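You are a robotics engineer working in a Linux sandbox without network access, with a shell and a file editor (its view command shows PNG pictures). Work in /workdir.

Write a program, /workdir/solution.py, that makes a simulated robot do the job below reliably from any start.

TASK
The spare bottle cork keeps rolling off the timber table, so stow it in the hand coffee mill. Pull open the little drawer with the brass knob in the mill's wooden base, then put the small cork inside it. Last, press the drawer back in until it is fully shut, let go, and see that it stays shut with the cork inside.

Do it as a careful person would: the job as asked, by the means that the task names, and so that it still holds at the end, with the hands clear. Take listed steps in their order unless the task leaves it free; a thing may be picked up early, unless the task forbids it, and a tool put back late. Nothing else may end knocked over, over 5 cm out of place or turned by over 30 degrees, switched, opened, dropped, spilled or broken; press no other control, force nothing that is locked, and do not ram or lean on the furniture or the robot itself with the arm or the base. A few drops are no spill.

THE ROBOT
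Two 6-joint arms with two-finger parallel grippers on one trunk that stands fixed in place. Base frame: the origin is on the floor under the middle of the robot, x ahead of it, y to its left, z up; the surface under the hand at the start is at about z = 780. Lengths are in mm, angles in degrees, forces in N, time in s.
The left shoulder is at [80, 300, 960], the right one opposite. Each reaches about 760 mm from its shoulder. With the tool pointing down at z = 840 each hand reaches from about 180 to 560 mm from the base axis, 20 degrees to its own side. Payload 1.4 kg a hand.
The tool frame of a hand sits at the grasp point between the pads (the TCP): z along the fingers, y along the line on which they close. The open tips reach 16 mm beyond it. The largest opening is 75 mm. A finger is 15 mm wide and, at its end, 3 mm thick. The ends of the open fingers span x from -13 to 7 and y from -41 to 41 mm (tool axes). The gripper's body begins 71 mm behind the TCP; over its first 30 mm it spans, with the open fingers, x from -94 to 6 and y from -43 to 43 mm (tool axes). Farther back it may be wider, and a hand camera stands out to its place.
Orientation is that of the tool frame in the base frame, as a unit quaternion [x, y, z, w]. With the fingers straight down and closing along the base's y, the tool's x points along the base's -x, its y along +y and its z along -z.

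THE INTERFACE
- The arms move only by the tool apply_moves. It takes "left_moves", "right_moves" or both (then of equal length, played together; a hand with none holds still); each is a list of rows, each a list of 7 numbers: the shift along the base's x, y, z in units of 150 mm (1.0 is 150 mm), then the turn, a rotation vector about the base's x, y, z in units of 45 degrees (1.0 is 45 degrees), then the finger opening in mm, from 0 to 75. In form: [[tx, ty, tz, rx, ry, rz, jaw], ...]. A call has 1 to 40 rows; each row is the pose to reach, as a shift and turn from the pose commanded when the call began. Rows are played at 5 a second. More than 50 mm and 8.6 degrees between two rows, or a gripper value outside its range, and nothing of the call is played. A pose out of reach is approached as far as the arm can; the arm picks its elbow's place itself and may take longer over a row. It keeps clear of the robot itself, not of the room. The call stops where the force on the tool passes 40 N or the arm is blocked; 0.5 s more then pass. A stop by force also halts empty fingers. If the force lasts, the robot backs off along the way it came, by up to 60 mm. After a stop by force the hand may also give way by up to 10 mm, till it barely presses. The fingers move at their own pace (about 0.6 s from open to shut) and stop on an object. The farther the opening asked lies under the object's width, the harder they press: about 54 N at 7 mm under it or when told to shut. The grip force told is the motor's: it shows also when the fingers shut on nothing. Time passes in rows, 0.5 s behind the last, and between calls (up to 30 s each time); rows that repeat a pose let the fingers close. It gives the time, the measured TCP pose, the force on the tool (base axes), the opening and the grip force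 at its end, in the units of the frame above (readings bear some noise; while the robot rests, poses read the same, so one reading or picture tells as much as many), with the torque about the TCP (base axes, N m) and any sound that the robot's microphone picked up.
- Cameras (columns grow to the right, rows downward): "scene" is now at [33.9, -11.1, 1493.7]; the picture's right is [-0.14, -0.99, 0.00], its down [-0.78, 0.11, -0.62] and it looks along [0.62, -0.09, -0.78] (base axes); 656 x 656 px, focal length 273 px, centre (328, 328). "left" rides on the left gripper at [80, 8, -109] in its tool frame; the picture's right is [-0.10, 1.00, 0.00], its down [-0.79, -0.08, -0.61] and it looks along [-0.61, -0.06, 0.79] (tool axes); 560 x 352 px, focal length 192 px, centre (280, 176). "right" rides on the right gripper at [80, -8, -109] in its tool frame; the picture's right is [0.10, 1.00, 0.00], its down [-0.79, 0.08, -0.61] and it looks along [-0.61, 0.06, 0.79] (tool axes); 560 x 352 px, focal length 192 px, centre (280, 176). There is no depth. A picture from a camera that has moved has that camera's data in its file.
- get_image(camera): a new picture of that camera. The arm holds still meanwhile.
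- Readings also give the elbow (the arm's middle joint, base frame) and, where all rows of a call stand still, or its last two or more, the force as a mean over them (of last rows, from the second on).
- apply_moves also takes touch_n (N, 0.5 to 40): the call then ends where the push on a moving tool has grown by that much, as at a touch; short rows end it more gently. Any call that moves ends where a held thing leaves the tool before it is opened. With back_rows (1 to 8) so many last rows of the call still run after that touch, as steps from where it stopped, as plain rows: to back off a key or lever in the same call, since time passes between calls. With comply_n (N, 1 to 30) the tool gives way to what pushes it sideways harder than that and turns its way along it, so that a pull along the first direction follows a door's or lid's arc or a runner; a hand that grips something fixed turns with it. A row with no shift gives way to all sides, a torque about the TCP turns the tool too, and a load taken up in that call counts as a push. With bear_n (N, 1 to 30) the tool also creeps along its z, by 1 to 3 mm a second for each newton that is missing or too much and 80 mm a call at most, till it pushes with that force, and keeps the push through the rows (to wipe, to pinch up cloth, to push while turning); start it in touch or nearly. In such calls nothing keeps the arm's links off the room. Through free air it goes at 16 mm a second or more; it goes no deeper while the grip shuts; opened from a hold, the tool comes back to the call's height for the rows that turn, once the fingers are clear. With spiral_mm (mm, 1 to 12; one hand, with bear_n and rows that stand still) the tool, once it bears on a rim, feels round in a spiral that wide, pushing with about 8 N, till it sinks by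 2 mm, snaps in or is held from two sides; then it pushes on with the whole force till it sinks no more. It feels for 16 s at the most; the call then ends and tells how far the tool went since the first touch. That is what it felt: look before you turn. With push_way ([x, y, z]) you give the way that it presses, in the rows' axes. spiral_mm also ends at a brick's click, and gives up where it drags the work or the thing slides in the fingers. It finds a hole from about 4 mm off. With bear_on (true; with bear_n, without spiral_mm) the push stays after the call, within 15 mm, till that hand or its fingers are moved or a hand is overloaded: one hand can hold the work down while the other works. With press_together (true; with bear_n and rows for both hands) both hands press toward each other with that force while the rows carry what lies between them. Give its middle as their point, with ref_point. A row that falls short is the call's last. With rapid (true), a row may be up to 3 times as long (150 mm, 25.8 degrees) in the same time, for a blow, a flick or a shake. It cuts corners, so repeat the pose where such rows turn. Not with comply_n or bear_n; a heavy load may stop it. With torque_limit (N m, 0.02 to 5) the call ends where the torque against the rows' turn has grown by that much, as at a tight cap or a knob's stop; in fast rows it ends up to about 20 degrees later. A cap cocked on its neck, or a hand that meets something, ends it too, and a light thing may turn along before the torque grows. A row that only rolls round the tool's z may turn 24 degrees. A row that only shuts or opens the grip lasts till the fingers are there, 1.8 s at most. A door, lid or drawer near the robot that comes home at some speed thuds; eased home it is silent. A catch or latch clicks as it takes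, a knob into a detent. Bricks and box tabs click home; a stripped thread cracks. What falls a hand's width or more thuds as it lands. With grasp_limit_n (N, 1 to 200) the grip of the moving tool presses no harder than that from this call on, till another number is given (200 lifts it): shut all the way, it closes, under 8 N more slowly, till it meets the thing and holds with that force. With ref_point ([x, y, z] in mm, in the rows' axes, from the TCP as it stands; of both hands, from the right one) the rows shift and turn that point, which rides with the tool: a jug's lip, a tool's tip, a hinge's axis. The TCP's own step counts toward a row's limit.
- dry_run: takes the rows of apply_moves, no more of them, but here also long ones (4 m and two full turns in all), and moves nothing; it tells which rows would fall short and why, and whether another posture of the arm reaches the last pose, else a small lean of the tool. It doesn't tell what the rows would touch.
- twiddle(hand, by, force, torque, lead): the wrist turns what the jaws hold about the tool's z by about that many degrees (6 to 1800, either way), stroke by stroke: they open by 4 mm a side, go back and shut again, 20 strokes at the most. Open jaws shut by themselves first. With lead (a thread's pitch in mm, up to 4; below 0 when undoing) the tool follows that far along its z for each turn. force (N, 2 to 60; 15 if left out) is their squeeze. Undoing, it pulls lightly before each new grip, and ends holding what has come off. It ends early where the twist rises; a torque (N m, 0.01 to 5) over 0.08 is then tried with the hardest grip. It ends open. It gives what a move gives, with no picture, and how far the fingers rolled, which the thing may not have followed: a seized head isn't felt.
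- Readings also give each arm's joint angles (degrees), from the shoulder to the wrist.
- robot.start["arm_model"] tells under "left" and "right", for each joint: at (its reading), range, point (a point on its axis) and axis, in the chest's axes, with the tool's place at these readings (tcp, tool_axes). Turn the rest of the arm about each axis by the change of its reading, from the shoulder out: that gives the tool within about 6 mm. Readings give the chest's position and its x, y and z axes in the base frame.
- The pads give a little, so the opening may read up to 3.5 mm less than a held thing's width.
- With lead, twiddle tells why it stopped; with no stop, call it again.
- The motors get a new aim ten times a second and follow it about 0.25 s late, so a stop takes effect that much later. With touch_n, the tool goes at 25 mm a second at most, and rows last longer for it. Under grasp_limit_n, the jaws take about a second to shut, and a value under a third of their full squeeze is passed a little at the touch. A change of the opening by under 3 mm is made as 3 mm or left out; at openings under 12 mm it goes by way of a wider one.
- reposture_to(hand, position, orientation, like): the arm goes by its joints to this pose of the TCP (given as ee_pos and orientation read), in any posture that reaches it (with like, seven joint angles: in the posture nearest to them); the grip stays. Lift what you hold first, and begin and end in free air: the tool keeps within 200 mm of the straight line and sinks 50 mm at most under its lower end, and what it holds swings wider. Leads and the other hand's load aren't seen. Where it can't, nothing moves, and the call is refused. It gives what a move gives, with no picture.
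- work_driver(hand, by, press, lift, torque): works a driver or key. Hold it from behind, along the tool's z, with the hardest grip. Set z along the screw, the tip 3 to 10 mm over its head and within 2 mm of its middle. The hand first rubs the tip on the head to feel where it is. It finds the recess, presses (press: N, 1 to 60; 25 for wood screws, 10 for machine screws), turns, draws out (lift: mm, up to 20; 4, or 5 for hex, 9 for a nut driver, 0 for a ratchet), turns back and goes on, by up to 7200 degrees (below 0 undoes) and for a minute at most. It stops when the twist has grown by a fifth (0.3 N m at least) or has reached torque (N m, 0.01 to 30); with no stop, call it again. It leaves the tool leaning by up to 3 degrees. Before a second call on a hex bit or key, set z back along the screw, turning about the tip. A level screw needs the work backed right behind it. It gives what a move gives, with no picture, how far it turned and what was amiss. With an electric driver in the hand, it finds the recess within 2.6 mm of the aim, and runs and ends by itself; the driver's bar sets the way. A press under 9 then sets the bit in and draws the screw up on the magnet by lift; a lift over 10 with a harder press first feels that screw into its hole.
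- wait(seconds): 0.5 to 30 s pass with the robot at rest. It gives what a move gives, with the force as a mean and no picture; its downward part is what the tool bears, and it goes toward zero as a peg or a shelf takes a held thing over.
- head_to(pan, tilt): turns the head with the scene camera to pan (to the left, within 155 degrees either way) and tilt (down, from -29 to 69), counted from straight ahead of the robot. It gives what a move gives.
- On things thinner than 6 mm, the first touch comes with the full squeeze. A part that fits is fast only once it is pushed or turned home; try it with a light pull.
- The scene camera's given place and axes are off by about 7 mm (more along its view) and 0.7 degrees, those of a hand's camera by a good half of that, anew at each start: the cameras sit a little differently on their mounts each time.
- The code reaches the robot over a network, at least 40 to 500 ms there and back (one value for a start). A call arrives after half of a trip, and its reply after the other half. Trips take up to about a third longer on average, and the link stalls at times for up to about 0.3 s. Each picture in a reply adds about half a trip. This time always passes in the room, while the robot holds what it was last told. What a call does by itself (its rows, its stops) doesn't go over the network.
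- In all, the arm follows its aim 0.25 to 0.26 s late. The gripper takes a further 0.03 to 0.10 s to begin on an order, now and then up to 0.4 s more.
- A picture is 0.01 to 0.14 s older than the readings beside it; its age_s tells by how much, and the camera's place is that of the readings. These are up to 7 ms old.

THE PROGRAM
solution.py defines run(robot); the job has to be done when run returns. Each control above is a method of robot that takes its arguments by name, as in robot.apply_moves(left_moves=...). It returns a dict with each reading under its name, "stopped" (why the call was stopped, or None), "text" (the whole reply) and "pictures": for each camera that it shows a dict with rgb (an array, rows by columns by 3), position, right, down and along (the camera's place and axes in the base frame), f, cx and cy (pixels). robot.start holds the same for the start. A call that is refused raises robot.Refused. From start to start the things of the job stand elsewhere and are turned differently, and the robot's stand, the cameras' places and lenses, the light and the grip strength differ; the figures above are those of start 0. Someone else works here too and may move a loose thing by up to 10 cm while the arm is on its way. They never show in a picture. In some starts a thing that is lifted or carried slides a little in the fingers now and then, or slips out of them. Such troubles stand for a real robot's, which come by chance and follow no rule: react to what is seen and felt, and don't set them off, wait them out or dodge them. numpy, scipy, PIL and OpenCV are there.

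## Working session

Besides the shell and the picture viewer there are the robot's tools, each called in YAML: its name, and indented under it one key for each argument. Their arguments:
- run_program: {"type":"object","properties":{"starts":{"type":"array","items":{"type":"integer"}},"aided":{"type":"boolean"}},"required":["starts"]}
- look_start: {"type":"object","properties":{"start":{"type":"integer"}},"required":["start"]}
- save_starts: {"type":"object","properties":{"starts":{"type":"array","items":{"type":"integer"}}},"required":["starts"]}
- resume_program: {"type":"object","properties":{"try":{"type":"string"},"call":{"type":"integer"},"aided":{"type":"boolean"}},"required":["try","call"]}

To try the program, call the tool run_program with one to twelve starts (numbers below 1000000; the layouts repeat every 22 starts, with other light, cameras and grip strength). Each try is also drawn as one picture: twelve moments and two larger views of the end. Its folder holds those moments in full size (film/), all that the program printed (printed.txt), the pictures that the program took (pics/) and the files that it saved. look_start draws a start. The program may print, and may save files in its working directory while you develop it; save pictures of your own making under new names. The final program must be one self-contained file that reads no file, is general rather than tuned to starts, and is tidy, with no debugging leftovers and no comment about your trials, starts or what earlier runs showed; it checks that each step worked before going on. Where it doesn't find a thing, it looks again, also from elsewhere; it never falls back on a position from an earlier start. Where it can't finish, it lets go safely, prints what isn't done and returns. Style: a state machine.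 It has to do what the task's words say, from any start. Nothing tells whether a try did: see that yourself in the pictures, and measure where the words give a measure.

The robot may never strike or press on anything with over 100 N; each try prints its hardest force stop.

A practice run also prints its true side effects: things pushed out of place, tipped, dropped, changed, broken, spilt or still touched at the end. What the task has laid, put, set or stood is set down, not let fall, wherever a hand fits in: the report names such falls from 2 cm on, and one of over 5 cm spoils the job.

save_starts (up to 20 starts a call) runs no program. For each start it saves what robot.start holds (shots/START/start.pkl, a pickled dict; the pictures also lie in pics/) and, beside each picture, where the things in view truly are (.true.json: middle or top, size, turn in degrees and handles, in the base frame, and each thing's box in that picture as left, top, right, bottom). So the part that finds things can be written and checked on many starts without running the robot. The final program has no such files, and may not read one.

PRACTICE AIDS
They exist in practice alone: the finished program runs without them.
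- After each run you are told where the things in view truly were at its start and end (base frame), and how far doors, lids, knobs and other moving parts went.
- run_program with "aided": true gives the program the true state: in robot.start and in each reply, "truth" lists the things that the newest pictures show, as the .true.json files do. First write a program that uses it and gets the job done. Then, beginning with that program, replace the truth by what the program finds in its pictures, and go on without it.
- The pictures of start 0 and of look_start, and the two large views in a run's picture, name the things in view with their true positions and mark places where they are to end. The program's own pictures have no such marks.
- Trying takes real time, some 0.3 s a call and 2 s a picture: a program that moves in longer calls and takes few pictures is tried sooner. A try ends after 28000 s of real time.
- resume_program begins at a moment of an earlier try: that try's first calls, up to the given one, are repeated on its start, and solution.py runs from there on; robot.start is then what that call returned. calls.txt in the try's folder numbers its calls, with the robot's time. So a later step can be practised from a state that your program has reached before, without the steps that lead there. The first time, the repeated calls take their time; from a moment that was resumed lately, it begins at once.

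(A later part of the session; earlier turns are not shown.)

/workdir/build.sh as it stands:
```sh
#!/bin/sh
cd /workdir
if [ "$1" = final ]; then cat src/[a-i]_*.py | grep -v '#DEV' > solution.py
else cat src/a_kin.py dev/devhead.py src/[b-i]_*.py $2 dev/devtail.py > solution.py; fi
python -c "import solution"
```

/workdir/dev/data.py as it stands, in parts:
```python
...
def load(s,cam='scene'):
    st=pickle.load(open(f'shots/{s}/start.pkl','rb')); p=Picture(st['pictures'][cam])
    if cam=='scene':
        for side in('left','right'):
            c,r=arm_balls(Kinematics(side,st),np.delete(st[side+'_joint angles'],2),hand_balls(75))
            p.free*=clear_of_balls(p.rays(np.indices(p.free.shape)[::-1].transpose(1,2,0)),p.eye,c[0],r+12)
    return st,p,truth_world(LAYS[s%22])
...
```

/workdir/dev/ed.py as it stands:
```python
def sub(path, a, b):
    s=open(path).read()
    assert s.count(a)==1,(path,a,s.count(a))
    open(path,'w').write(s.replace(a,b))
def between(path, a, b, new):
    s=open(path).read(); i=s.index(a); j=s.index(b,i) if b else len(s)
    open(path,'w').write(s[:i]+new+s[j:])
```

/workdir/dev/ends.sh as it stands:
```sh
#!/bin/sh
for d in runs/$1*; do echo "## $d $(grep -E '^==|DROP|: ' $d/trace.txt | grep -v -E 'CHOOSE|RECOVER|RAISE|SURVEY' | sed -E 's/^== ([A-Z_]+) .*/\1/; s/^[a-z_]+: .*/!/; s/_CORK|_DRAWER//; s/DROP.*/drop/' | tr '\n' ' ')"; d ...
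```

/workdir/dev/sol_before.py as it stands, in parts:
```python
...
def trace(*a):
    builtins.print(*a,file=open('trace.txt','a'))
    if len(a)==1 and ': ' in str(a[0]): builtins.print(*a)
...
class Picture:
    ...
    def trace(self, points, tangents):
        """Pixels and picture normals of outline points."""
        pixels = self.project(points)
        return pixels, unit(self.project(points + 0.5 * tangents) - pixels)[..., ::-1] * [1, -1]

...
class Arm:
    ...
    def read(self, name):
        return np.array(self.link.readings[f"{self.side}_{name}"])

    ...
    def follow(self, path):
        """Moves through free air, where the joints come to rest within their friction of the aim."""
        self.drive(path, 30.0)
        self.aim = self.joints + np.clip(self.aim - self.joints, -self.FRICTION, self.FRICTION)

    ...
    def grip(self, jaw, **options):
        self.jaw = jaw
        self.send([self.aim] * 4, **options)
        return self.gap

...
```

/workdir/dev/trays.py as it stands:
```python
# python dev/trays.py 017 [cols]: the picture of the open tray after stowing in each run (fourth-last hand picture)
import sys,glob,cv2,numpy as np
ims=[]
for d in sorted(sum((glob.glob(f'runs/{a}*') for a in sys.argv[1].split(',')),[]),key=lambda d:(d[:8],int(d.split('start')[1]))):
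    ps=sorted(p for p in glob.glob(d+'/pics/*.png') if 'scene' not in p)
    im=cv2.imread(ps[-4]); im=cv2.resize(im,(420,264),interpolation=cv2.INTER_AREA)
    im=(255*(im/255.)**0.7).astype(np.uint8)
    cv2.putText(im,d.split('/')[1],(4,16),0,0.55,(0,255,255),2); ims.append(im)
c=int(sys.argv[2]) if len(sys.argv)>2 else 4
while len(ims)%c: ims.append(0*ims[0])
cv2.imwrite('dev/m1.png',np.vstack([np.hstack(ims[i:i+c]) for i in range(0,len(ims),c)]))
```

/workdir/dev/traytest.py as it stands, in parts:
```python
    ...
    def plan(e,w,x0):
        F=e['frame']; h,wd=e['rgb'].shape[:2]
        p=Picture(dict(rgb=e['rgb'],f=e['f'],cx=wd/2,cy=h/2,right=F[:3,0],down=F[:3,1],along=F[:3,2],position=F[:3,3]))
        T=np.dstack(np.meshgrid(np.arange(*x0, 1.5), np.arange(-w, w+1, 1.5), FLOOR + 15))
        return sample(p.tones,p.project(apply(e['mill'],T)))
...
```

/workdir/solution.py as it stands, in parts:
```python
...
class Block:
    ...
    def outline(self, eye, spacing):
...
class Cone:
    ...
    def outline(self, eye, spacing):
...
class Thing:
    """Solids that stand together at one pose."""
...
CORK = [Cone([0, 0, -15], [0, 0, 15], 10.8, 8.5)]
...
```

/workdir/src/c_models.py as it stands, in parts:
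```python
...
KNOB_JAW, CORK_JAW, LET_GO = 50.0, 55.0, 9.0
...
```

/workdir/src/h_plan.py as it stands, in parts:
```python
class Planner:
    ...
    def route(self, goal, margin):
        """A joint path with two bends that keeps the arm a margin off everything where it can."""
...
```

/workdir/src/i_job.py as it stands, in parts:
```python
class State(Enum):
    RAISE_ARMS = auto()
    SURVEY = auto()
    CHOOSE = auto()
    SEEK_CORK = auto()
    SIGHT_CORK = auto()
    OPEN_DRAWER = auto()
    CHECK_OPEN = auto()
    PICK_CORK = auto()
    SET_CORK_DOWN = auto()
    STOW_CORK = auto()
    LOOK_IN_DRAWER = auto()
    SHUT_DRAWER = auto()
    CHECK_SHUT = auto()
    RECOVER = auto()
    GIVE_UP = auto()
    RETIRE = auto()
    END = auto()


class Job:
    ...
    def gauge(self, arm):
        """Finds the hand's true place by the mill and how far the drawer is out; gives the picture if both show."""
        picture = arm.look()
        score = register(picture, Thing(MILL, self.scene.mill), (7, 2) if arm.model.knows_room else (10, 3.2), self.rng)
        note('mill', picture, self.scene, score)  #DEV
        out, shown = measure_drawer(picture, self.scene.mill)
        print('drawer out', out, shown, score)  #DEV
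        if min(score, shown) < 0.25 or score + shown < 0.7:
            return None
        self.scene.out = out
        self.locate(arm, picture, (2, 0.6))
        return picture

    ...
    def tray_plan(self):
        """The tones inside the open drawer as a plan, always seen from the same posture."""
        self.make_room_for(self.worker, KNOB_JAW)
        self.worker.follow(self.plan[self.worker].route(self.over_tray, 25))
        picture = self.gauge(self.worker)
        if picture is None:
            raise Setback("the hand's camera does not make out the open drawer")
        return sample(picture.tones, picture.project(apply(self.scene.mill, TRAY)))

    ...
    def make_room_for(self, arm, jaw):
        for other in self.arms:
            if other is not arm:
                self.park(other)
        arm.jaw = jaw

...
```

run_program:
  starts: [1000,2500,10007,40016,123001,249988,500085,777010,900008,999013]

```text
start 1000: the program ran to its end; ended at 225 s after 90 calls; force stops 0; side effects: none; picture: runs/019_start1000/film.png
truly, at the start (base frame, mm): coffee mill drawer middle [270.0, -680.0, 818.0], slid to 0.0 (shut 0.0, open 85.0); cork middle [72.0, -578.0, 795.0], turned -125.0 degrees; juice jug middle [278.0, -440.0, 865.0], turned 0.0 degrees; coffee mill grind screw middle [247.0, -680.0, 896.0], turned to -0.0 degrees (shut 0.0, open 120.0)
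truly, at the end (base frame, mm): coffee mill drawer middle [270.0, -680.0, 818.0], slid to 0.0 (shut 0.0, open 85.0); coffee mill grind screw middle [247.0, -680.0, 896.0], turned to -0.0 degrees (shut 0.0, open 120.0); coffee mill crank middle [300.0, -759.0, 957.0], turned to -0.0 degrees (shut 0.0, open 360.0); juice jug middle [278.0, -440.0, 865.0], turned 0.0 degrees; citrus press ram middle [270.0, -970.0, 1006.0], slid to -0.0 (shut 0.0, open 60.0); enamel mug middle [-48.0, -461.0, 820.0], turned 144.0 degrees
truly, parts that move: coffee mill drawer slides from 0 (shut) to 85 (open) mm: 0 at the start, 0 to 85 on the way, 0 at the end; coffee mill grind screw turns from 0 (shut) to 120 (open) degrees: -0 at the start, -0 to -0 on the way, -0 at the end; coffee mill crank turns from 0 (shut) to 360 (open) degrees: -0 at the start, -0 to -0 on the way, -0 at the end; citrus press ram slides from 0 (shut) to 60 (open) mm: -0 at the start, -0 to -0 on the way, -0 at the end; citrus press lever turns from 0 (shut) to 100 (open) degrees: -0 at the start, -0 to -0 on the way, -0 at the end

start 2500: the program ran to its end; ended at 233 s after 99 calls; force stops 0; side effects: none; picture: runs/019_start2500/film.png
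truly, at the start (base frame, mm): coffee mill drawer middle [630.0, 220.0, 818.0], slid to 0.0 (shut 0.0, open 85.0); cork middle [569.0, 127.0, 795.0], turned -50.0 degrees; coffee mill drawer top [630.0, 242.0, 798.0], turned 0.0 degrees; juice jug middle [390.0, 228.0, 865.0], turned 90.0 degrees; enamel mug middle [526.0, -169.0, 820.0], turned -104.0 degrees; enamel mug middle [411.0, -26.0, 820.0], turned -126.0 degrees; coffee mill grind screw middle [630.0, 197.0, 896.0], turned to -0.0 degrees (shut 0.0, open 120.0); coffee mill crank middle [709.0, 250.0, 957.0], turned to -0.0 degrees (shut 0.0, open 360.0); orange half middle [708.0, -101.0, 804.0], turned 0.0 degrees; enamel plate middle [730.0, -63.0, 789.0], turned 0.0 degrees; orange half middle [708.0, -25.0, 804.0], turned 0.0 degrees
truly, at the end (base frame, mm): coffee mill drawer middle [630.0, 220.0, 818.0], slid to 0.0 (shut 0.0, open 85.0); juice jug middle [390.0, 228.0, 865.0], turned 90.0 degrees
truly, parts that move: coffee mill drawer slides from 0 (shut) to 85 (open) mm: 0 at the start, 0 to 84.9 on the way, 0 at the end; coffee mill grind screw turns from 0 (shut) to 120 (open) degrees: -0 at the start, -0 to -0 on the way, -0 at the end; coffee mill crank turns from 0 (shut) to 360 (open) degrees: -0 at the start, -0 to -0 on the way, -0 at the end; citrus press ram slides from 0 (shut) to 60 (open) mm: -0 at the start, -0 to -0 on the way, -0 at the end; citrus press lever turns from 0 (shut) to 100 (open) degrees: -0 at the start, -0 to -0 on the way, -0 at the end

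start 10007: the program ran to its end; ended at 256 s after 117 calls; force stops 0; side effects: none; picture: runs/019_start10007/film.png
truly, at the start (base frame, mm): coffee mill drawer middle [580.0, 270.0, 818.0], slid to 0.0 (shut 0.0, open 85.0); cork middle [530.0, 97.0, 795.0], turned -77.0 degrees; juice jug middle [340.0, 278.0, 865.0], turned 90.0 degrees; enamel mug middle [476.0, -235.0, 820.0], turned -104.0 degrees; coffee mill grind screw middle [580.0, 247.0, 896.0], turned to -0.0 degrees (shut 0.0, open 120.0); enamel mug middle [361.0, -92.0, 820.0], turned -126.0 degrees; coffee mill crank middle [659.0, 300.0, 957.0], turned to -0.0 degrees (shut 0.0, open 360.0); orange half middle [658.0, -167.0, 804.0], turned 0.0 degrees; orange half middle [658.0, -91.0, 804.0], turned 0.0 degrees; enamel plate middle [680.0, -129.0, 789.0], turned 0.0 degrees; orange half middle [724.0, -129.0, 804.0], turned 0.0 degrees
truly, at the end (base frame, mm): coffee mill drawer middle [580.0, 270.0, 818.0], slid to -0.0 (shut 0.0, open 85.0); juice jug middle [340.0, 278.0, 865.0], turned 90.0 degrees
truly, parts that move: coffee mill drawer slides from 0 (shut) to 85 (open) mm: 0 at the start, 0 to 85 on the way, -0 at the end; coffee mill grind screw turns from 0 (shut) to 120 (open) degrees: -0 at the start, -0 to -0 on the way, -0 at the end; coffee mill crank turns from 0 (shut) to 360 (open) degrees: -0 at the start, -0 to -0 on the way, -0 at the end; citrus press ram slides from 0 (shut) to 60 (open) mm: -0 at the start, -0 to -0 on the way, -0 at the end; citrus press lever turns from 0 (shut) to 100 (open) degrees: -0 at the start, -0 to -0 on the way, -0 at the end

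start 40016: the program ran to its end; ended at 230 s after 109 calls; force stops 0; side effects: none; picture: runs/019_start40016/film.png
truly, at the start (base frame, mm): coffee mill drawer middle [630.0, 220.0, 818.0], slid to 0.0 (shut 0.0, open 85.0); cork middle [553.0, 79.0, 795.0], turned 169.0 degrees; coffee mill drawer top [630.0, 242.0, 798.0], turned 0.0 degrees; juice jug middle [390.0, 228.0, 865.0], turned 90.0 degrees; enamel mug middle [526.0, -188.0, 820.0], turned -104.0 degrees; enamel mug middle [411.0, -45.0, 820.0], turned -126.0 degrees; coffee mill grind screw middle [630.0, 197.0, 896.0], turned to -0.0 degrees (shut 0.0, open 120.0); orange half middle [708.0, -120.0, 804.0], turned 0.0 degrees; coffee mill crank middle [709.0, 250.0, 957.0], turned to -0.0 degrees (shut 0.0, open 360.0); enamel plate middle [730.0, -82.0, 789.0], turned 0.0 degrees; orange half middle [708.0, -44.0, 804.0], turned 0.0 degrees; orange half middle [774.0, -82.0, 804.0], turned 0.0 degrees
truly, at the end (base frame, mm): coffee mill drawer middle [630.0, 220.0, 818.0], slid to 0.0 (shut 0.0, open 85.0); juice jug middle [390.0, 228.0, 865.0], turned 90.0 degrees
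truly, parts that move: coffee mill drawer slides from 0 (shut) to 85 (open) mm: 0 at the start, 0 to 84.6 on the way, 0 at the end; coffee mill grind screw turns from 0 (shut) to 120 (open) degrees: -0 at the start, -0 to -0 on the way, -0 at the end; coffee mill crank turns from 0 (shut) to 360 (open) degrees: -0 at the start, -0 to -0 on the way, -0 at the end; citrus press ram slides from 0 (shut) to 60 (open) mm: -0 at the start, -0 to -0 on the way, -0 at the end; citrus press lever turns from 0 (shut) to 100 (open) degrees: -0 at the start, -0 to -0 on the way, -0 at the end

start 123001: the program ran to its end; ended at 179 s after 84 calls; force stops 0; side effects: none; picture: runs/019_start123001/film.png
truly, at the start (base frame, mm): coffee mill drawer middle [630.0, 270.0, 818.0], slid to 0.0 (shut 0.0, open 85.0); cork middle [469.0, 131.0, 795.0], turned -136.0 degrees; enamel mug middle [526.0, -232.0, 820.0], turned -104.0 degrees; enamel mug middle [411.0, -89.0, 820.0], turned -126.0 degrees; juice jug middle [390.0, 278.0, 865.0], turned 90.0 degrees; orange half middle [708.0, -164.0, 804.0], turned 0.0 degrees; orange half middle [708.0, -88.0, 804.0], turned 0.0 degrees; enamel plate middle [730.0, -126.0, 789.0], turned 0.0 degrees; orange half middle [774.0, -126.0, 804.0], turned 0.0 degrees
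truly, at the end (base frame, mm): coffee mill drawer middle [630.0, 270.0, 818.0], slid to 0.0 (shut 0.0, open 85.0); juice jug middle [390.0, 278.0, 865.0], turned 90.0 degrees
truly, parts that move: coffee mill drawer slides from 0 (shut) to 85 (open) mm: 0 at the start, 0 to 82.1 on the way, 0 at the end; coffee mill grind screw turns from 0 (shut) to 120 (open) degrees: -0 at the start, -0 to -0 on the way, -0 at the end; coffee mill crank turns from 0 (shut) to 360 (open) degrees: -0 at the start, -0 to -0 on the way, -0 at the end; citrus press ram slides from 0 (shut) to 60 (open) mm: -0 at the start, -0 to -0 on the way, -0 at the end; citrus press lever turns from 0 (shut) to 100 (open) degrees: -0 at the start, -0 to -0 on the way, -0 at the end

start 249988: the program ran to its end; ended at 200 s after 89 calls; force stops 0; side effects: none; picture: runs/019_start249988/film.png
truly, at the start (base frame, mm): coffee mill drawer middle [580.0, 220.0, 818.0], slid to 0.0 (shut 0.0, open 85.0); cork middle [439.0, 74.0, 795.0], turned -66.0 degrees; juice jug middle [340.0, 229.0, 865.0], turned 83.0 degrees; enamel mug middle [476.0, -287.0, 820.0], turned -104.0 degrees; enamel mug middle [361.0, -144.0, 820.0], turned -126.0 degrees; coffee mill grind screw middle [580.0, 197.0, 896.0], turned to -0.0 degrees (shut 0.0, open 120.0); coffee mill crank middle [659.0, 250.0, 957.0], turned to -0.0 degrees (shut 0.0, open 360.0); orange half middle [658.0, -219.0, 804.0], turned 0.0 degrees; orange half middle [658.0, -143.0, 804.0], turned 0.0 degrees; enamel plate middle [680.0, -181.0, 789.0], turned 0.0 degrees; orange half middle [724.0, -181.0, 804.0], turned 0.0 degrees
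truly, at the end (base frame, mm): coffee mill drawer middle [580.0, 220.0, 818.0], slid to 0.0 (shut 0.0, open 85.0); juice jug middle [340.0, 229.0, 865.0], turned 83.0 degrees; enamel mug middle [476.0, -287.0, 820.0], turned -104.0 degrees
truly, parts that move: coffee mill drawer slides from 0 (shut) to 85 (open) mm: 0 at the start, 0 to 85 on the way, 0 at the end; coffee mill grind screw turns from 0 (shut) to 120 (open) degrees: -0 at the start, -0 to -0 on the way, -0 at the end; coffee mill crank turns from 0 (shut) to 360 (open) degrees: -0 at the start, -0 to -0 on the way, -0 at the end; citrus press ram slides from 0 (shut) to 60 (open) mm: -0 at the start, -0 to -0 on the way, -0 at the end; citrus press lever turns from 0 (shut) to 100 (open) degrees: -0 at the start, -0 to -0 on the way, -0 at the end

start 500085: the program ran to its end; ended at 222 s after 103 calls; force stops 0; side effects: none; picture: runs/019_start500085/film.png
truly, at the start (base frame, mm): coffee mill drawer middle [630.0, 220.0, 818.0], slid to 0.0 (shut 0.0, open 85.0); cork middle [587.0, -15.0, 795.0], turned 154.0 degrees; coffee mill drawer top [630.0, 242.0, 798.0], turned 0.0 degrees; juice jug middle [390.0, 228.0, 865.0], turned 90.0 degrees; enamel mug middle [526.0, -161.0, 820.0], turned -104.0 degrees; enamel mug middle [411.0, -18.0, 820.0], turned -126.0 degrees; coffee mill grind screw middle [630.0, 197.0, 896.0], turned to -0.0 degrees (shut 0.0, open 120.0); coffee mill crank middle [709.0, 250.0, 957.0], turned to -0.0 degrees (shut 0.0, open 360.0); orange half middle [708.0, -93.0, 804.0], turned 0.0 degrees; enamel plate middle [730.0, -55.0, 789.0], turned 0.0 degrees; orange half middle [708.0, -17.0, 804.0], turned 0.0 degrees
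truly, at the end (base frame, mm): coffee mill drawer middle [630.0, 220.0, 818.0], slid to 0.0 (shut 0.0, open 85.0); juice jug middle [390.0, 228.0, 865.0], turned 90.0 degrees
truly, parts that move: coffee mill drawer slides from 0 (shut) to 85 (open) mm: 0 at the start, 0 to 85 on the way, 0 at the end; coffee mill grind screw turns from 0 (shut) to 120 (open) degrees: -0 at the start, -0 to -0 on the way, -0 at the end; coffee mill crank turns from 0 (shut) to 360 (open) degrees: -0 at the start, -0 to -0 on the way, -0 at the end; citrus press ram slides from 0 (shut) to 60 (open) mm: -0 at the start, -0 to -0 on the way, -0 at the end; citrus press lever turns from 0 (shut) to 100 (open) degrees: -0 at the start, -0 to -0 on the way, -0 at the end

start 777010: the program ran to its end; ended at 212 s after 101 calls; force stops 0; side effects: none; picture: runs/019_start777010/film.png
truly, at the start (base frame, mm): coffee mill drawer middle [630.0, 220.0, 818.0], slid to 0.0 (shut 0.0, open 85.0); cork middle [569.0, 127.0, 795.0], turned -50.0 degrees; coffee mill drawer top [630.0, 242.0, 798.0], turned 0.0 degrees; juice jug middle [390.0, 228.0, 865.0], turned 90.0 degrees; enamel mug middle [526.0, -169.0, 820.0], turned -104.0 degrees; enamel mug middle [411.0, -26.0, 820.0], turned -126.0 degrees; coffee mill grind screw middle [630.0, 197.0, 896.0], turned to -0.0 degrees (shut 0.0, open 120.0); coffee mill crank middle [709.0, 250.0, 957.0], turned to -0.0 degrees (shut 0.0, open 360.0); orange half middle [708.0, -101.0, 804.0], turned 0.0 degrees; enamel plate middle [730.0, -63.0, 789.0], turned 0.0 degrees; orange half middle [708.0, -25.0, 804.0], turned 0.0 degrees
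truly, at the end (base frame, mm): coffee mill drawer middle [630.0, 220.0, 818.0], slid to 0.0 (shut 0.0, open 85.0); juice jug middle [390.0, 228.0, 865.0], turned 90.0 degrees
truly, parts that move: coffee mill drawer slides from 0 (shut) to 85 (open) mm: 0 at the start, 0 to 85 on the way, 0 at the end; coffee mill grind screw turns from 0 (shut) to 120 (open) degrees: -0 at the start, -0 to -0 on the way, -0 at the end; coffee mill crank turns from 0 (shut) to 360 (open) degrees: -0 at the start, -0 to -0 on the way, -0 at the end; citrus press ram slides from 0 (shut) to 60 (open) mm: -0 at the start, -0 to -0 on the way, -0 at the end

start 900008: the program ran to its end; ended at 229 s after 94 calls; force stops 0; side effects: none; picture: runs/019_start900008/film.png
truly, at the start (base frame, mm): coffee mill drawer middle [270.0, -680.0, 818.0], slid to 0.0 (shut 0.0, open 85.0); juice jug middle [278.0, -440.0, 865.0], turned 0.0 degrees; coffee mill grind screw middle [247.0, -680.0, 896.0], turned to -0.0 degrees (shut 0.0, open 120.0)
truly, at the end (base frame, mm): coffee mill drawer middle [270.0, -680.0, 818.0], slid to 0.0 (shut 0.0, open 85.0); coffee mill grind screw middle [247.0, -680.0, 896.0], turned to -0.0 degrees (shut 0.0, open 120.0); coffee mill crank middle [300.0, -759.0, 957.0], turned to -0.0 degrees (shut 0.0, open 360.0); juice jug middle [278.0, -440.0, 865.0], turned 0.0 degrees; citrus press ram middle [270.0, -970.0, 1006.0], slid to -0.0 (shut 0.0, open 60.0); enamel mug middle [-48.0, -461.0, 820.0], turned 144.0 degrees
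truly, parts that move: coffee mill drawer slides from 0 (shut) to 85 (open) mm: 0 at the start, 0 to 85 on the way, 0 at the end; coffee mill grind screw turns from 0 (shut) to 120 (open) degrees: -0 at the start, -0 to -0 on the way, -0 at the end; coffee mill crank turns from 0 (shut) to 360 (open) degrees: -0 at the start, -0 to -0 on the way, -0 at the end; citrus press ram slides from 0 (shut) to 60 (open) mm: -0 at the start, -0 to -0 on the way, -0 at the end; citrus press lever turns from 0 (shut) to 100 (open) degrees: -0 at the start, -0 to -0 on the way, -0 at the end

start 999013: the program ran to its end; ended at 260 s after 118 calls; force stops 0; side effects: none; picture: runs/019_start999013/film.png
truly, at the start (base frame, mm): coffee mill drawer middle [630.0, 220.0, 818.0], slid to 0.0 (shut 0.0, open 85.0); cork middle [588.0, -137.0, 795.0], turned 2.0 degrees; enamel mug middle [526.0, -239.0, 820.0], turned -104.0 degrees; juice jug middle [390.0, 228.0, 865.0], turned 90.0 degrees; enamel mug middle [411.0, -96.0, 820.0], turned -126.0 degrees; coffee mill grind screw middle [630.0, 197.0, 896.0], turned to -0.0 degrees (shut 0.0, open 120.0); orange half middle [708.0, -171.0, 804.0], turned 0.0 degrees; coffee mill crank middle [709.0, 250.0, 957.0], turned to -0.0 degrees (shut 0.0, open 360.0); orange half middle [708.0, -95.0, 804.0], turned 0.0 degrees; enamel plate middle [730.0, -133.0, 789.0], turned 0.0 degrees; orange half middle [774.0, -133.0, 804.0], turned 0.0 degrees
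truly, at the end (base frame, mm): coffee mill drawer middle [630.0, 220.0, 818.0], slid to 0.0 (shut 0.0, open 85.0); juice jug middle [390.0, 228.0, 865.0], turned 90.0 degrees; enamel mug middle [526.0, -239.0, 820.0], turned -104.0 degrees
truly, parts that move: coffee mill drawer slides from 0 (shut) to 85 (open) mm: 0 at the start, 0 to 85 on the way, 0 at the end; coffee mill grind screw turns from 0 (shut) to 120 (open) degrees: -0 at the start, -0 to -0 on the way, -0 at the end; coffee mill crank turns from 0 (shut) to 360 (open) degrees: -0 at the start, -0 to -0 on the way, -0 at the end; citrus press ram slides from 0 (shut) to 60 (open) mm: -0 at the start, -0 to -0 on the way, -0 at the end; citrus press lever turns from 0 (shut) to 100 (open) degrees: -0 at the start, -0 to -0 on the way, -0 at the end
```

```bash
cd /workdir; dev/ends.sh 019 | sed 's/runs.019_start//; s/CHECK_OPEN/CO/; s/STOW LOOK_IN SHUT CHECK_SHUT RETIRE/ok/'; cat > dev/margins.py <<'E'
import sys,glob,re,pickle
for d in sorted(sum((glob.glob(f'runs/{a}*') for a in sys.argv[1:]),[])):
    t=open(d+'/trace.txt').read()
    f=lambda p:[float(x) for x in re.findall(p,t,re.M)] or [float('nan')]
    L=pickle.load(open(d+'/log.pkl','rb'))
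    le=sum('leant' in m['read']['text'] for m in L if m['kind']=='move')
    c=re.findall(r'\((0\.\d+), \[',(re.findall(r'^cork cand.*',t,re.M) or [''])[0])[:2]
    print(d[5:].ljust(17),'fix %.2f'%min(f(r'^fix (\S+)')),'cork %.1f'%min(f(r'^cork seen (\S+)')),'far',*c,'room %.0f'%min(f(r'route room \S+ (\S+)')),
      'tray %.2f'%min(f(r'^tray change (\S+)')),'outs',*f(r'^drawer out (\S+)'),'leant' if le else '')
E
python dev/margins.py 017 018 019; python dev/trays.py 018,019 4; python -c "
import cv2; im=cv2.imread('dev/m1.png'); cv2.imwrite('dev/m1.png',cv2.resize(im,None,fx=0.85,fy=0.85,interpolation=cv2.INTER_AREA))"
```

```text
## 1000 SIGHT OPEN CO SIGHT PICK ok 
## 10007 SIGHT PICK SET_DOWN SIGHT OPEN CO SIGHT OPEN CHECK_OPEN SIGHT PICK ok 
## 123001 SIGHT OPEN CO SIGHT PICK ok 
## 249988 SIGHT OPEN CO SIGHT PICK ok 
## 2500 SIGHT PICK SET_DOWN SIGHT OPEN CO SIGHT PICK ok 
## 40016 SIGHT PICK SET_DOWN SIGHT OPEN CO SIGHT PICK ok 
## 500085 SIGHT PICK SET_DOWN SIGHT OPEN CO SIGHT PICK ok 
## 777010 SIGHT PICK SET_DOWN SIGHT OPEN CO SIGHT PICK ok 
## 900008 SIGHT OPEN CO SIGHT PICK ok 
## 999013 SIGHT OPEN CO SIGHT PICK SET_DOWN SIGHT PICK ok 
017_start44       fix 0.50 cork 9.8 far 0.42 0.19 room 6 tray 0.82 outs -0.25 -2.25 83.25 85.0 -0.75 0.25 
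017_start45       fix 0.58 cork 3.9 far 0.58 0.2 room 9 tray 0.98 outs -1.5 0.0 79.25 82.75 0.0 -0.25 
017_start47       fix 0.53 cork 6.5 far 0.61 0.2 room 8 tray 0.75 outs -0.25 0.5 85.25 84.25 0.5 0.25 
017_start48       fix 0.51 cork 8.6 far 0.34 0.19 room 12 tray 0.91 outs -1.5 0.25 83.25 84.0 -0.25 0.0 
017_start49       fix 0.46 cork 4.1 far 0.47 0.26 room 8 tray 0.77 outs 0.25 0.0 81.0 83.5 0.5 0.0 
017_start50       fix 0.47 cork 11.7 far 0.62 0.19 room 6 tray 0.76 outs 0.25 -0.25 82.5 82.0 -0.25 -0.25 
017_start54       fix 0.52 cork 6.9 far 0.66 0.2 room 15 tray 0.92 outs -0.25 0.0 83.5 81.5 0.75 0.25 
017_start67       fix 0.51 cork 8.1 far 0.6 0.23 room 18 tray 0.21 outs 0.5 -0.5 86.25 83.5 0.25 -0.25 
018_start51       fix 0.51 cork 14.4 far 0.53 0.2 room 13 tray 0.81 outs -4.0 0.0 84.5 84.75 0.25 0.5 
018_start52       fix 0.49 cork 6.9 far 0.4 0.2 room 11 tray 1.12 outs 0.25 0.0 80.75 80.75 0.0 0.0 
018_start53       fix 0.49 cork 8.2 far 0.59 0.2 room 2 tray 0.76 outs 0.5 1.0 83.25 84.25 -4.0 0.5 
018_start55       fix 0.50 cork 9.8 far 0.66 0.24 room 16 tray 1.05 outs 0.0 -0.25 82.25 82.75 0.0 -0.25 
018_start56       fix 0.49 cork 8.1 far 0.58 0.23 room 16 tray 0.91 outs 0.5 0.25 83.25 84.0 0.25 0.25 
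018_start57       fix 0.49 cork 6.9 far 0.59 0.2 room 3 tray 1.01 outs 0.0 0.0 82.5 83.75 0.25 0.25 
018_start58       fix 0.50 cork 4.5 far 0.62 0.31 room 9 tray 1.04 outs 0.5 0.5 84.0 84.5 -0.25 0.5 leant
018_start59       fix 0.52 cork 6.4 far 0.36 0.2 room 12 tray 1.02 outs -4.0 -0.5 84.0 84.75 0.25 0.0 
018_start60       fix 0.50 cork 7.7 far 0.65 0.22 room 12 tray 0.84 outs -2.0 -0.25 84.75 84.25 0.25 -2.25 
018_start61       fix 0.54 cork 5.3 far 0.62 0.2 room 2 tray 0.94 outs 0.0 -0.25 85.25 85.25 -2.25 0.0 
018_start62       fix 0.50 cork 7.4 far 0.53 0.2 room 14 tray 0.80 outs 0.5 0.0 82.0 84.0 0.25 -2.0 
018_start76       fix nan cork nan far room 53 tray nan outs nan 
019_start1000     fix 0.50 cork 4.2 far 0.63 0.23 room 15 tray 1.00 outs 0.0 0.0 84.5 85.25 -0.25 0.25 
019_start10007    fix 0.46 cork 6.8 far 0.65 0.2 room 13 tray 1.11 outs -4.0 0.25 74.75 84.75 84.0 83.5 -0.25 0.25 
019_start123001   fix 0.49 cork 5.8 far 0.54 0.25 room 12 tray 0.96 outs -0.25 0.25 81.25 81.75 -0.75 -0.25 
019_start249988   fix 0.51 cork 9.6 far 0.58 0.2 room 10 tray 1.04 outs 0.25 0.25 83.0 84.75 -0.25 0.25 
019_start2500     fix 0.50 cork 6.1 far 0.66 0.21 room 11 tray 0.76 outs 0.5 0.25 82.75 84.75 0.25 0.25 
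019_start40016    fix 0.55 cork 6.4 far 0.52 0.24 room 9 tray 0.67 outs 0.0 0.25 82.75 83.75 -0.5 0.5 
019_start500085   fix 0.55 cork 9.7 far 0.51 0.2 room 14 tray 0.71 outs 0.25 0.25 82.5 83.75 0.0 0.25 
019_start777010   fix 0.54 cork 5.9 far 0.57 0.23 room 9 tray 0.88 outs 0.0 0.0 85.5 85.5 0.0 0.0 
019_start900008   fix 0.49 cork 7.6 far 0.58 0.25 room 13 tray 0.76 outs -0.25 0.0 83.25 83.75 0.0 1.25 
019_start999013   fix 0.49 cork 7.3 far 0.52 0.2 room 7 tray 1.11 outs 0.5 -0.25 83.5 83.0 -0.25 -0.25 Traceback (most recent call last):
  File "/workdir/dev/trays.py", line 6, in <module>
    im=cv2.imread(ps[-4]); im=cv2.resize(im,(420,264),interpolation=cv2.INTER_AREA)
                  ~~^^^^
IndexError: list index out of range
```

View /workdir/dev/m1.png

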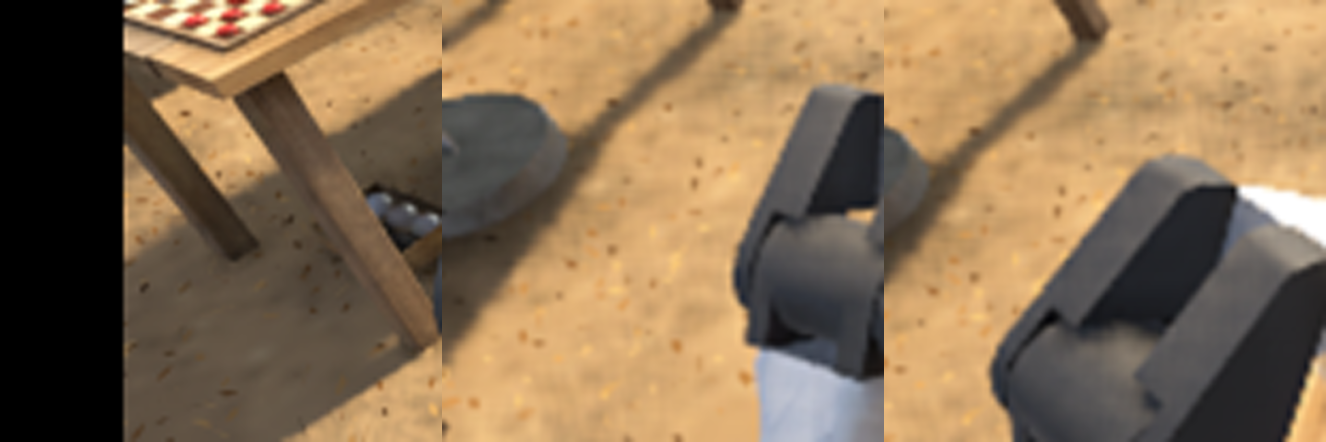

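```bash
cd /workdir && sed -i 's/^    im=cv2.imread(ps\[-4\])/    if len(ps)<6: continue\n    im=cv2.imread(ps[-4])/' dev/trays.py && python dev/trays.py 018,019 5; python -c "
import cv2; im=cv2.imread('dev/m1.png'); cv2.imwrite('dev/m1.png',cv2.resize(im,None,fx=0.78,fy=0.78,interpolation=cv2.INTER_AREA))"; for d in runs/01[789]*; do awk -v d=$d '/^== /{s=$2} /route room/{ if ($4<10) print d, s, $3,$4,$5}' $d/trace.txt; done
```

```text
runs/017_start44 OPEN_DRAWER 54.0 8.0 8.0
runs/017_start44 CHECK_OPEN 6.0 6.0 46.0
runs/017_start44 LOOK_IN_DRAWER 7.0 7.0 46.0
runs/017_start44 SHUT_DRAWER 47.0 9.0 9.0
runs/017_start44 SHUT_DRAWER 9.0 9.0 52.0
runs/017_start45 LOOK_IN_DRAWER 9.0 9.0 30.0
runs/017_start47 LOOK_IN_DRAWER 8.0 8.0 56.0
runs/017_start49 SHUT_DRAWER 8.0 8.0 54.0
runs/017_start50 LOOK_IN_DRAWER 7.0 7.0 50.0
runs/017_start50 SHUT_DRAWER 6.0 6.0 58.0
runs/018_start53 LOOK_IN_DRAWER 2.0 2.0 53.0
runs/018_start57 LOOK_IN_DRAWER 3.0 3.0 59.0
runs/018_start58 SEEK_CORK 9.0 9.0 65.0
runs/018_start61 LOOK_IN_DRAWER 2.0 2.0 55.0
runs/019_start40016 LOOK_IN_DRAWER 9.0 9.0 42.0
runs/019_start777010 LOOK_IN_DRAWER 9.0 9.0 54.0
runs/019_start999013 LOOK_IN_DRAWER 7.0 7.0 52.0
```

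View /workdir/dev/m1.png

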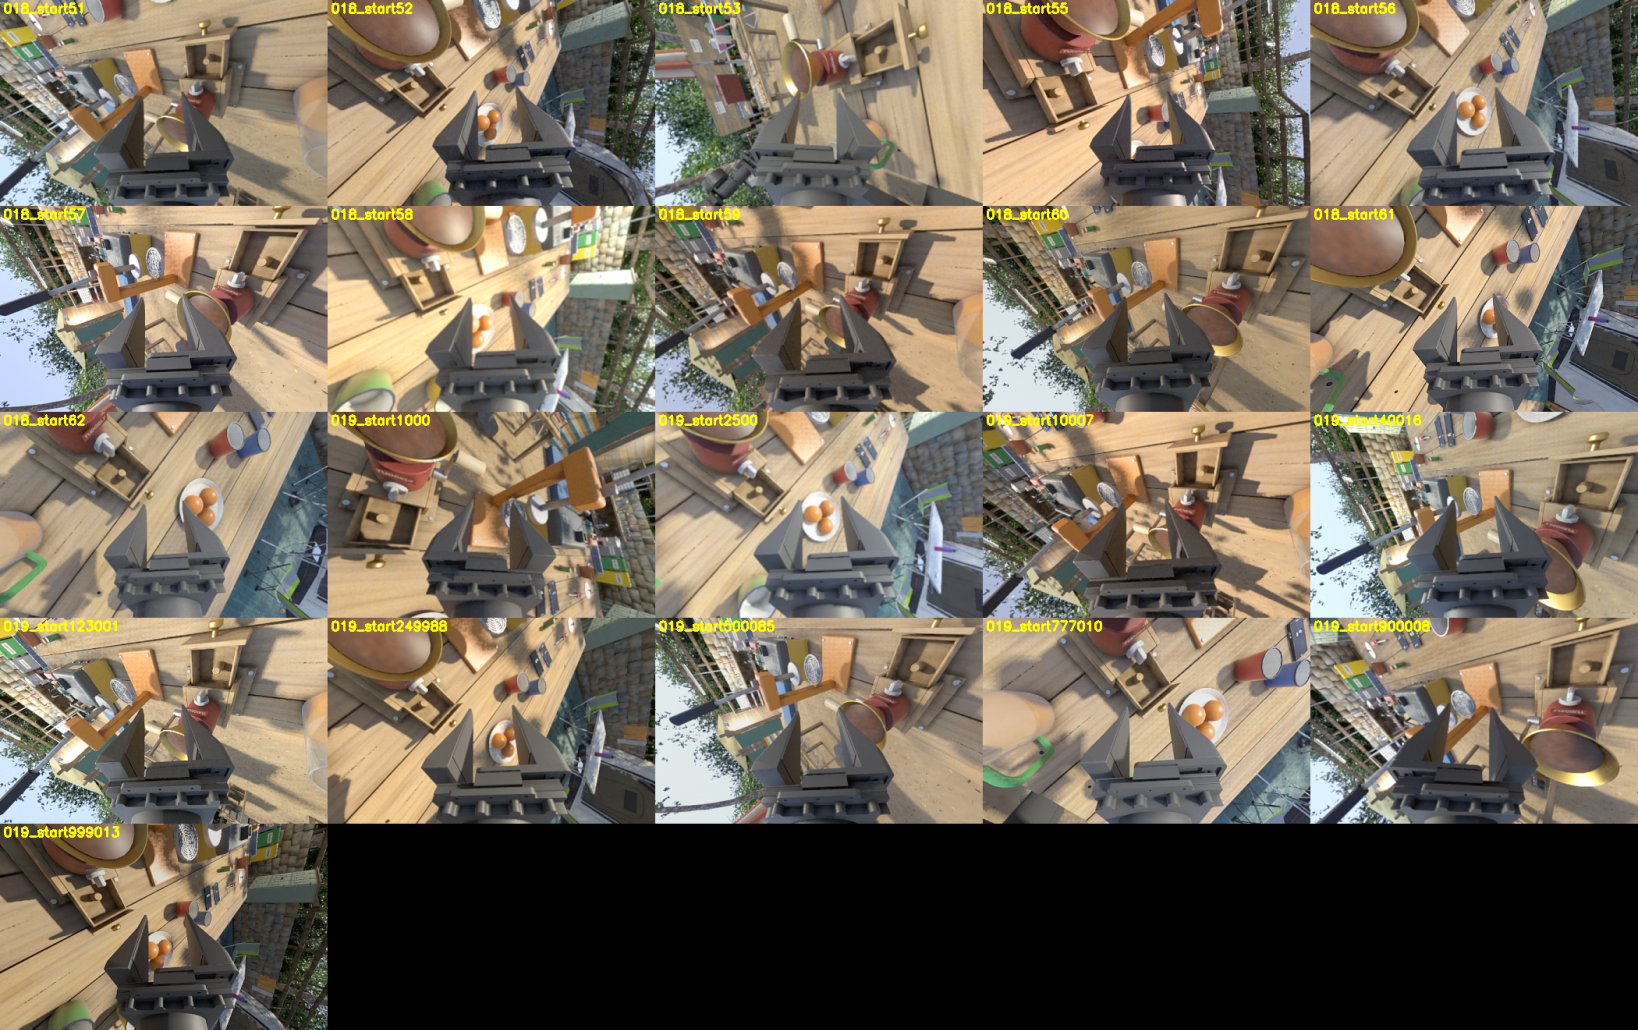

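```bash
cd /workdir && python - <<'E'
import glob,re,numpy as np,pickle
for d in sorted(glob.glob('runs/01[4789]*')):
    t=open(d+'/trace.txt').read()
    v=[np.array(x.split(),float) for x in re.findall(r'^cork seen \S+ \[([^\]]*)\]',t,re.M)]
    L=[m for m in pickle.load(open(d+'/log.pkl','rb')) if m['kind']=='move']
    g=sorted({m['read'][m['side']+'_finger_gap'] for m in L if m['read'][m['side']+'_finger_gap']<21})
    if v: print(d[5:].replace('_start',':'),round(max(np.linalg.norm(x[:2]) for x in v)),g[:1]+g[-1:],end=' | ')
E
python - <<'E'
import sys; sys.path.insert(0,'/workdir/dev')
from ed import *
J='/workdir/src/i_job.py'
sub(J,'''        self.make_room_for(self.worker, KNOB_JAW)
        self.worker.follow(self.plan[self.worker].route(self.over_tray, 25))
        picture = self.gauge(self.worker)
''','''        arm = self.worker
        self.make_room_for(arm, arm.jaw)
        arm.follow(self.plan[arm].route(self.over_tray, 25))
        arm.grip(KNOB_JAW)
        picture = self.gauge(arm)
''')
sub(J,'self.scene.out = out\n','self.scene.out = max(out, 0.0)\n')
E
```

```text
014:11 10 [19.6, 19.6] | 014:15 5 [19.6, 19.6] | 014:16 7 [18.7, 19.4] | 014:18 21 [18.8, 19.0] | 014:19 13 [17.8, 19.5] | 014:21 6 [18.6, 18.6] | 014:22 7 [19.8, 19.8] | 014:32 19 [19.2, 19.2] | 014:45 29 [19.2, 19.4] | 014:7 12 [19.1, 19.1] | 014:8 16 [18.9, 18.9] | 017:44 4 [19.8, 19.8] | 017:45 32 [18.6, 19.6] | 017:47 11 [17.8, 19.6] | 017:48 8 [20.3, 20.3] | 017:49 7 [19.4, 19.4] | 017:50 7 [19.0, 19.0] | 017:54 21 [19.2, 19.2] | 017:67 28 [15.3, 18.5] | 018:51 4 [19.4, 19.5] | 018:52 33 [19.4, 19.4] | 018:53 6 [19.1, 19.1] | 018:55 9 [19.1, 19.1] | 018:56 14 [19.6, 19.6] | 018:57 28 [19.1, 19.3] | 018:58 15 [18.4, 19.7] | 018:59 11 [19.3, 19.5] | 018:60 6 [18.5, 19.1] | 018:61 20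 [18.8, 18.8] | 018:62 9 [19.2, 19.2] | 019:1000 28 [19.2, 19.2] | 019:10007 23 [19.1, 19.6] | 019:123001 4 [19.2, 19.2] | 019:249988 22 [19.2, 19.2] | 019:2500 5 [19.2, 19.6] | 019:40016 8 [18.5, 18.7] | 019:500085 13 [19.6, 19.7] | 019:777010 9 [18.6, 19.2] | 019:900008 11 [19.4, 19.4] | 019:999013 7 [19.2, 19.5] | 
```

```bash
cd /workdir && for r in 017_start45 017_start67 018_start52 018_start57 019_start1000 019_start10007; do echo "# $r"; grep -E '^== (SIGHT|PICK|SET)|^cork seen|^mill' runs/$r/trace.txt | sed -E 's/^== ([A-Z]+).*/\1/; s/cork seen//' | tr -s ' ' | tr '\n' '|'; echo; done; python - <<'E'
import pickle
L=[m for m in pickle.load(open('runs/017_start67/log.pkl','rb')) if m['kind']=='move']
print([(m['read']['time_s'],m['read']['left_finger_gap']) for m in L if m['read']['left_finger_gap']<21])
L=[m for m in pickle.load(open('runs/017_start67/log.pkl','rb')) if 'rgb' in m]
print([(i,m['kind']) for i,m in enumerate(L)])
E
```

```text
# 017_start45
mill [593.6 216.1 780. ] [ 0. -0. -89.6]|SIGHT| 12.5 [30. 10. -4.] [0. 0. 1.] [479.8 84.1 795. ]|PICK| 11.9 [-3. -0. 8.] [0. 0. 1.] [510. 94.1 791.4]| 3.9 [-1. -1. 2.] [0. 0. 1.] [507.1 94. 798.9]|SET|SIGHT| 5.7 [-2. 1. -8.] [0. 0. 1.] [465.7 48.5 801. ]|SIGHT| 6.9 [-4. -1. -4.] [0. 0. 1.] [463.7 49.2 793.4]|PICK| 13.3 [3. 2. 1.] [0. 0. 1.] [459.8 48.2 789.7]| 11.9 [-3. -2. 2.] [0. 0. 1.] [462.5 50.2 790.8]|
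# 017_start67
mill [584.9 202.3 780. ] [ 0. -0. -89.9]|SIGHT| 11.1 [25. 12. -1.] [0. 0. 1.] [470.1 70.3 795. ]|PICK| 13.0 [ 1. -1. 5.] [0. 0. 1.] [494.9 82.3 794.2]| 10.0 [-1. -3. 2.] [0. 0. 1.] [495.6 81.3 799.3]|SET|SIGHT| 8.1 [-2. 4. -8.] [0. 0. 1.] [431. 23.5 800.9]|SIGHT| 9.5 [-3. -3. -1.] [0. 0. 1.] [428.5 27.2 793.2]|PICK| 12.6 [2. 1. 2.] [0. 0. 1.] [425.7 24. 791.8]| 9.6 [8. 2. 1.] [0. 0. 1.] [428.1 24.5 793.3]|
# 018_start52
mill [642.4 251.6 780. ] [ 0. -0. -90.6]|SIGHT| 17.3 [33. -1. -0.] [0. 0. 1.] [576.2 -72.4 795. ]|SIGHT| 15.4 [-13. 0. 2.] [0. 0. 1.] [608.8 -73.5 794.6]|PICK| 6.9 [ 8. -2. -1.] [0. 0. 1.] [596. -73.1 796.6]| 9.0 [-7. -1. 6.] [0. 0. 1.] [604.1 -75.1 795.5]|
# 018_start57
mill [626. 256.4 780. ] [ 0. 0. -92.3]|SIGHT| 9.2 [ 20. -19. -2.] [0. 0. 1.] [395.1 -40.5 795. ]|SIGHT| 8.5 [-14. 18. 2.] [0. 0. 1.] [415.3 -59.5 793.3]|PICK| 6.9 [ 0. -8. -3.] [0. 0. 1.] [401.5 -42. 795.4]| 7.8 [-1. 5. 2.] [0. 0. 1.] [401.8 -49.8 792.6]|
# 019_start1000
mill [ 315.4 -696.3 780. ] [ 0. -0. -179.2]|SIGHT| 8.0 [-10. -26. -5.] [0. 0. 1.] [ 81.5 -573.9 795. ]|SIGHT| 4.3 [5. 2. 2.] [0. 0. 1.] [ 71.4 -600.2 790.2]|PICK| 4.2 [12. 2. 1.] [0. 0. 1.] [ 76.3 -598.2 792. ]| 12.4 [ 3. -0. -2.] [0. 0. 1.] [ 88.2 -596.5 792.9]|
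# 019_start10007
mill [559.9 288.6 780. ] [ 0. -0. -91.1]|SIGHT| 8.3 [23. 2. -5.] [0. 0. 1.] [495.1 84.6 795. ]|PICK| 7.3 [9. 5. 1.] [0. 0. 1.] [517.7 86.4 790.4]| 7.9 [-6. -5. 1.] [0. 0. 1.] [526.7 90.9 791.8]|SET|SIGHT| 9.9 [ 4. 6. -2.] [0. 0. 1.] [448.1 54.1 793.1]|SIGHT| 6.8 [-12. -3. 2.] [0. 0. 1.] [452.2 59.9 791.3]|SIGHT| 9.7 [ 1. 0. -2.] [0. 0. 1.] [440. 56.8 793.5]|PICK| 12.9 [ 2. 2. -0.] [0. 0. 1.] [441.4 57.2 791.8]| 11.2 [-2. -0. 2.] [0. 0. 1.] [443. 59.1 791.4]|
[(60.2, 18.5), (62.2, 18.5), (65.4, 18.5), (67.9, 18.5), (69.4, 18.5), (71.8, 18.5), (160.8, 16.4), (162.9, 16.4), (168.0, 16.4), (171.4, 16.4), (172.7, 16.4), (173.9, 16.4), (177.2, 15.3)]
[(0, 'scene'), (1, 'mill'), (2, 'fix'), (3, 'cork'), (4, 'cork'), (5, 'cork'), (6, 'cork'), (7, 'mill'), (8, 'fix'), (9, 'fix'), (10, 'mill'), (11, 'fix'), (12, 'cork'), (13, 'cork'), (14, 'cork'), (15, 'fix'), (16, 'mill'), (17, 'fix'), (18, 'fix'), (19, 'mill'), (20, 'fix'), (21, 'mill'), (22, 'fix')]
```

```bash
cd /workdir && ./build.sh dev && sed -n 1,40p dev/corks.py; python - <<'E'
import pickle,cv2,numpy as np,sys
sys.path.insert(0,'.')
from solution import *
import builtins
rows=[]
for r,ids in (('017_start67',(13,14,15)),('017_start44',None)):
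    L=[m for m in pickle.load(open(f'runs/{r}/log.pkl','rb')) if 'rgb' in m]
    if ids is None:
        k=max(i for i,m in enumerate(L) if m['kind']=='cork'); ids=(k-1,k,k+1)
    ims=[]
    for i in ids:
        e=L[i]; im=cv2.resize(e['rgb'][110:250,195:365],None,fx=3,fy=3,interpolation=cv2.INTER_CUBIC)
        if e['cork'] is not None:
            F=e['frame']; pts,_=Thing(CORK,e['cork']).outline(F[:3,3],3); l=(pts-F[:3,3])@F[:3,:3]; px=(l[:,:2]/l[:,2:]*e['f']+[280,176]-[195,110])*3
            for p in px: cv2.circle(im,tuple(p.round().astype(int)),1,(0,255,255),-1)
        ims.append(im)
    rows.append(np.hstack(ims))
cv2.imwrite('dev/m1.png',np.vstack(rows)[...,::-1])
E
grep -A14 '== PICK_CORK 1' runs/017_start67/trace.txt | cut -c1-150;  grep -B2 '== PICK_CORK 1' runs/017_start67/trace.txt | cut -c1-150
```

```text
import sys; sys.argv,args=sys.argv[:1],sys.argv[1:]
exec(open('dev/show.py').read().split("if __name__")[0])
def entries(pat,kinds=('cork',)):
    for d in sorted(glob.glob('runs/'+pat)):
        try: L=[e for e in pickle.load(open(d+'/log.pkl','rb')) if 'rgb' in e]
        except FileNotFoundError: continue
        for i,e in enumerate(L):
            if e['kind'] in kinds: e['name']=d.split('/')[1].replace('start','')+f':{i}'; yield e
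def pic(e):
    p=Picture(dict(rgb=e['rgb'],f=e['f'],cx=e['rgb'].shape[1]/2,cy=e['rgb'].shape[0]/2,right=[1,0,0],down=[0,1,0],along=[0,0,1],position=[0,0,0])); p.frame=e['frame']; p.free=e['free'].astype(np.float32); return p
def tile(e,cork,score,h=50,k=2):
    p=pic(e); u=np.clip(p.project(e['near']).round().astype(int),h,np.array(p.rgb.shape[1::-1])-h)
    im=cv2.resize(p.rgb[u[1]-h:u[1]+h,u[0]-h:u[0]+h,::-1],None,fx=k,fy=k,interpolation=cv2.INTER_CUBIC)
    if cork is not None:
        for v in p.project(seen_outline(p,Thing(CORK,cork),5)[0]): cv2.circle(im,tuple(int(np.clip(w*8,-1e6,1e6)) for w in (v-u+h+0.5)*k-0.5),5,(0,255,0),-1,cv2.LINE_AA,3)
    cv2.putText(im,f"{e['name']} {score:.2f}",(3,12),0,0.42,(255,255,255),1)
    return im
if __name__=='__main__':
    lim=float(args[1]) if len(args)>1 else 9
    sheet([tile(e,e['cork'],e['score']) for e in entries(args[0]) if e['score']<lim],8,'dev/m1.png')
== PICK_CORK 141.6 29
   route room 52.0 32.0 32.0
cork seen 12.6 [2. 1. 2.] [0. 0. 1.] [425.7  24.  791.8]
cork seen 9.6 [8. 2. 1.] [0. 0. 1.] [428.1  24.5 793.3]
   line err [ 1.2 -3.1  2.3 -0.4 -0.4  0.2]
   line err [ 1.4 -2.6  2.2 -0.1 -0.3  0. ]
   line err [ 1.3 -2.7  2.1 -0.2 -0.2 -0. ]
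   line err [ 1.3 -2.7  2.1 -0.2 -0.2 -0. ]
   line err [ 1.3 -2.7  2.1 -0.2 -0.2 -0. ]
== CHOOSE 162.9 29
== STOW_CORK 162.9 29
   plan left stowing 2.4 [ 30.6   8.  -67.3  93.   -4.5  22.2  12.9] [ 25.3  62.3  50.6  47.2 107.8  -4.5]
   route room 29.0 19.0 19.0
fix 0.51 [ 1.9  2.8 -5.7  0.  -1.1  1.2]
   line err [ 3.1 -2.6  4.7 -0.6 -0.9  0.2]
cork seen 9.5 [-3. -3. -1.] [0. 0. 1.] [428.5  27.2 793.2]
   plan left cork_grasp 26.4 [19.3 60. ] [ 41.4  43.9  87.8  37.5 113.5  52.1]
== PICK_CORK 141.6 29
```

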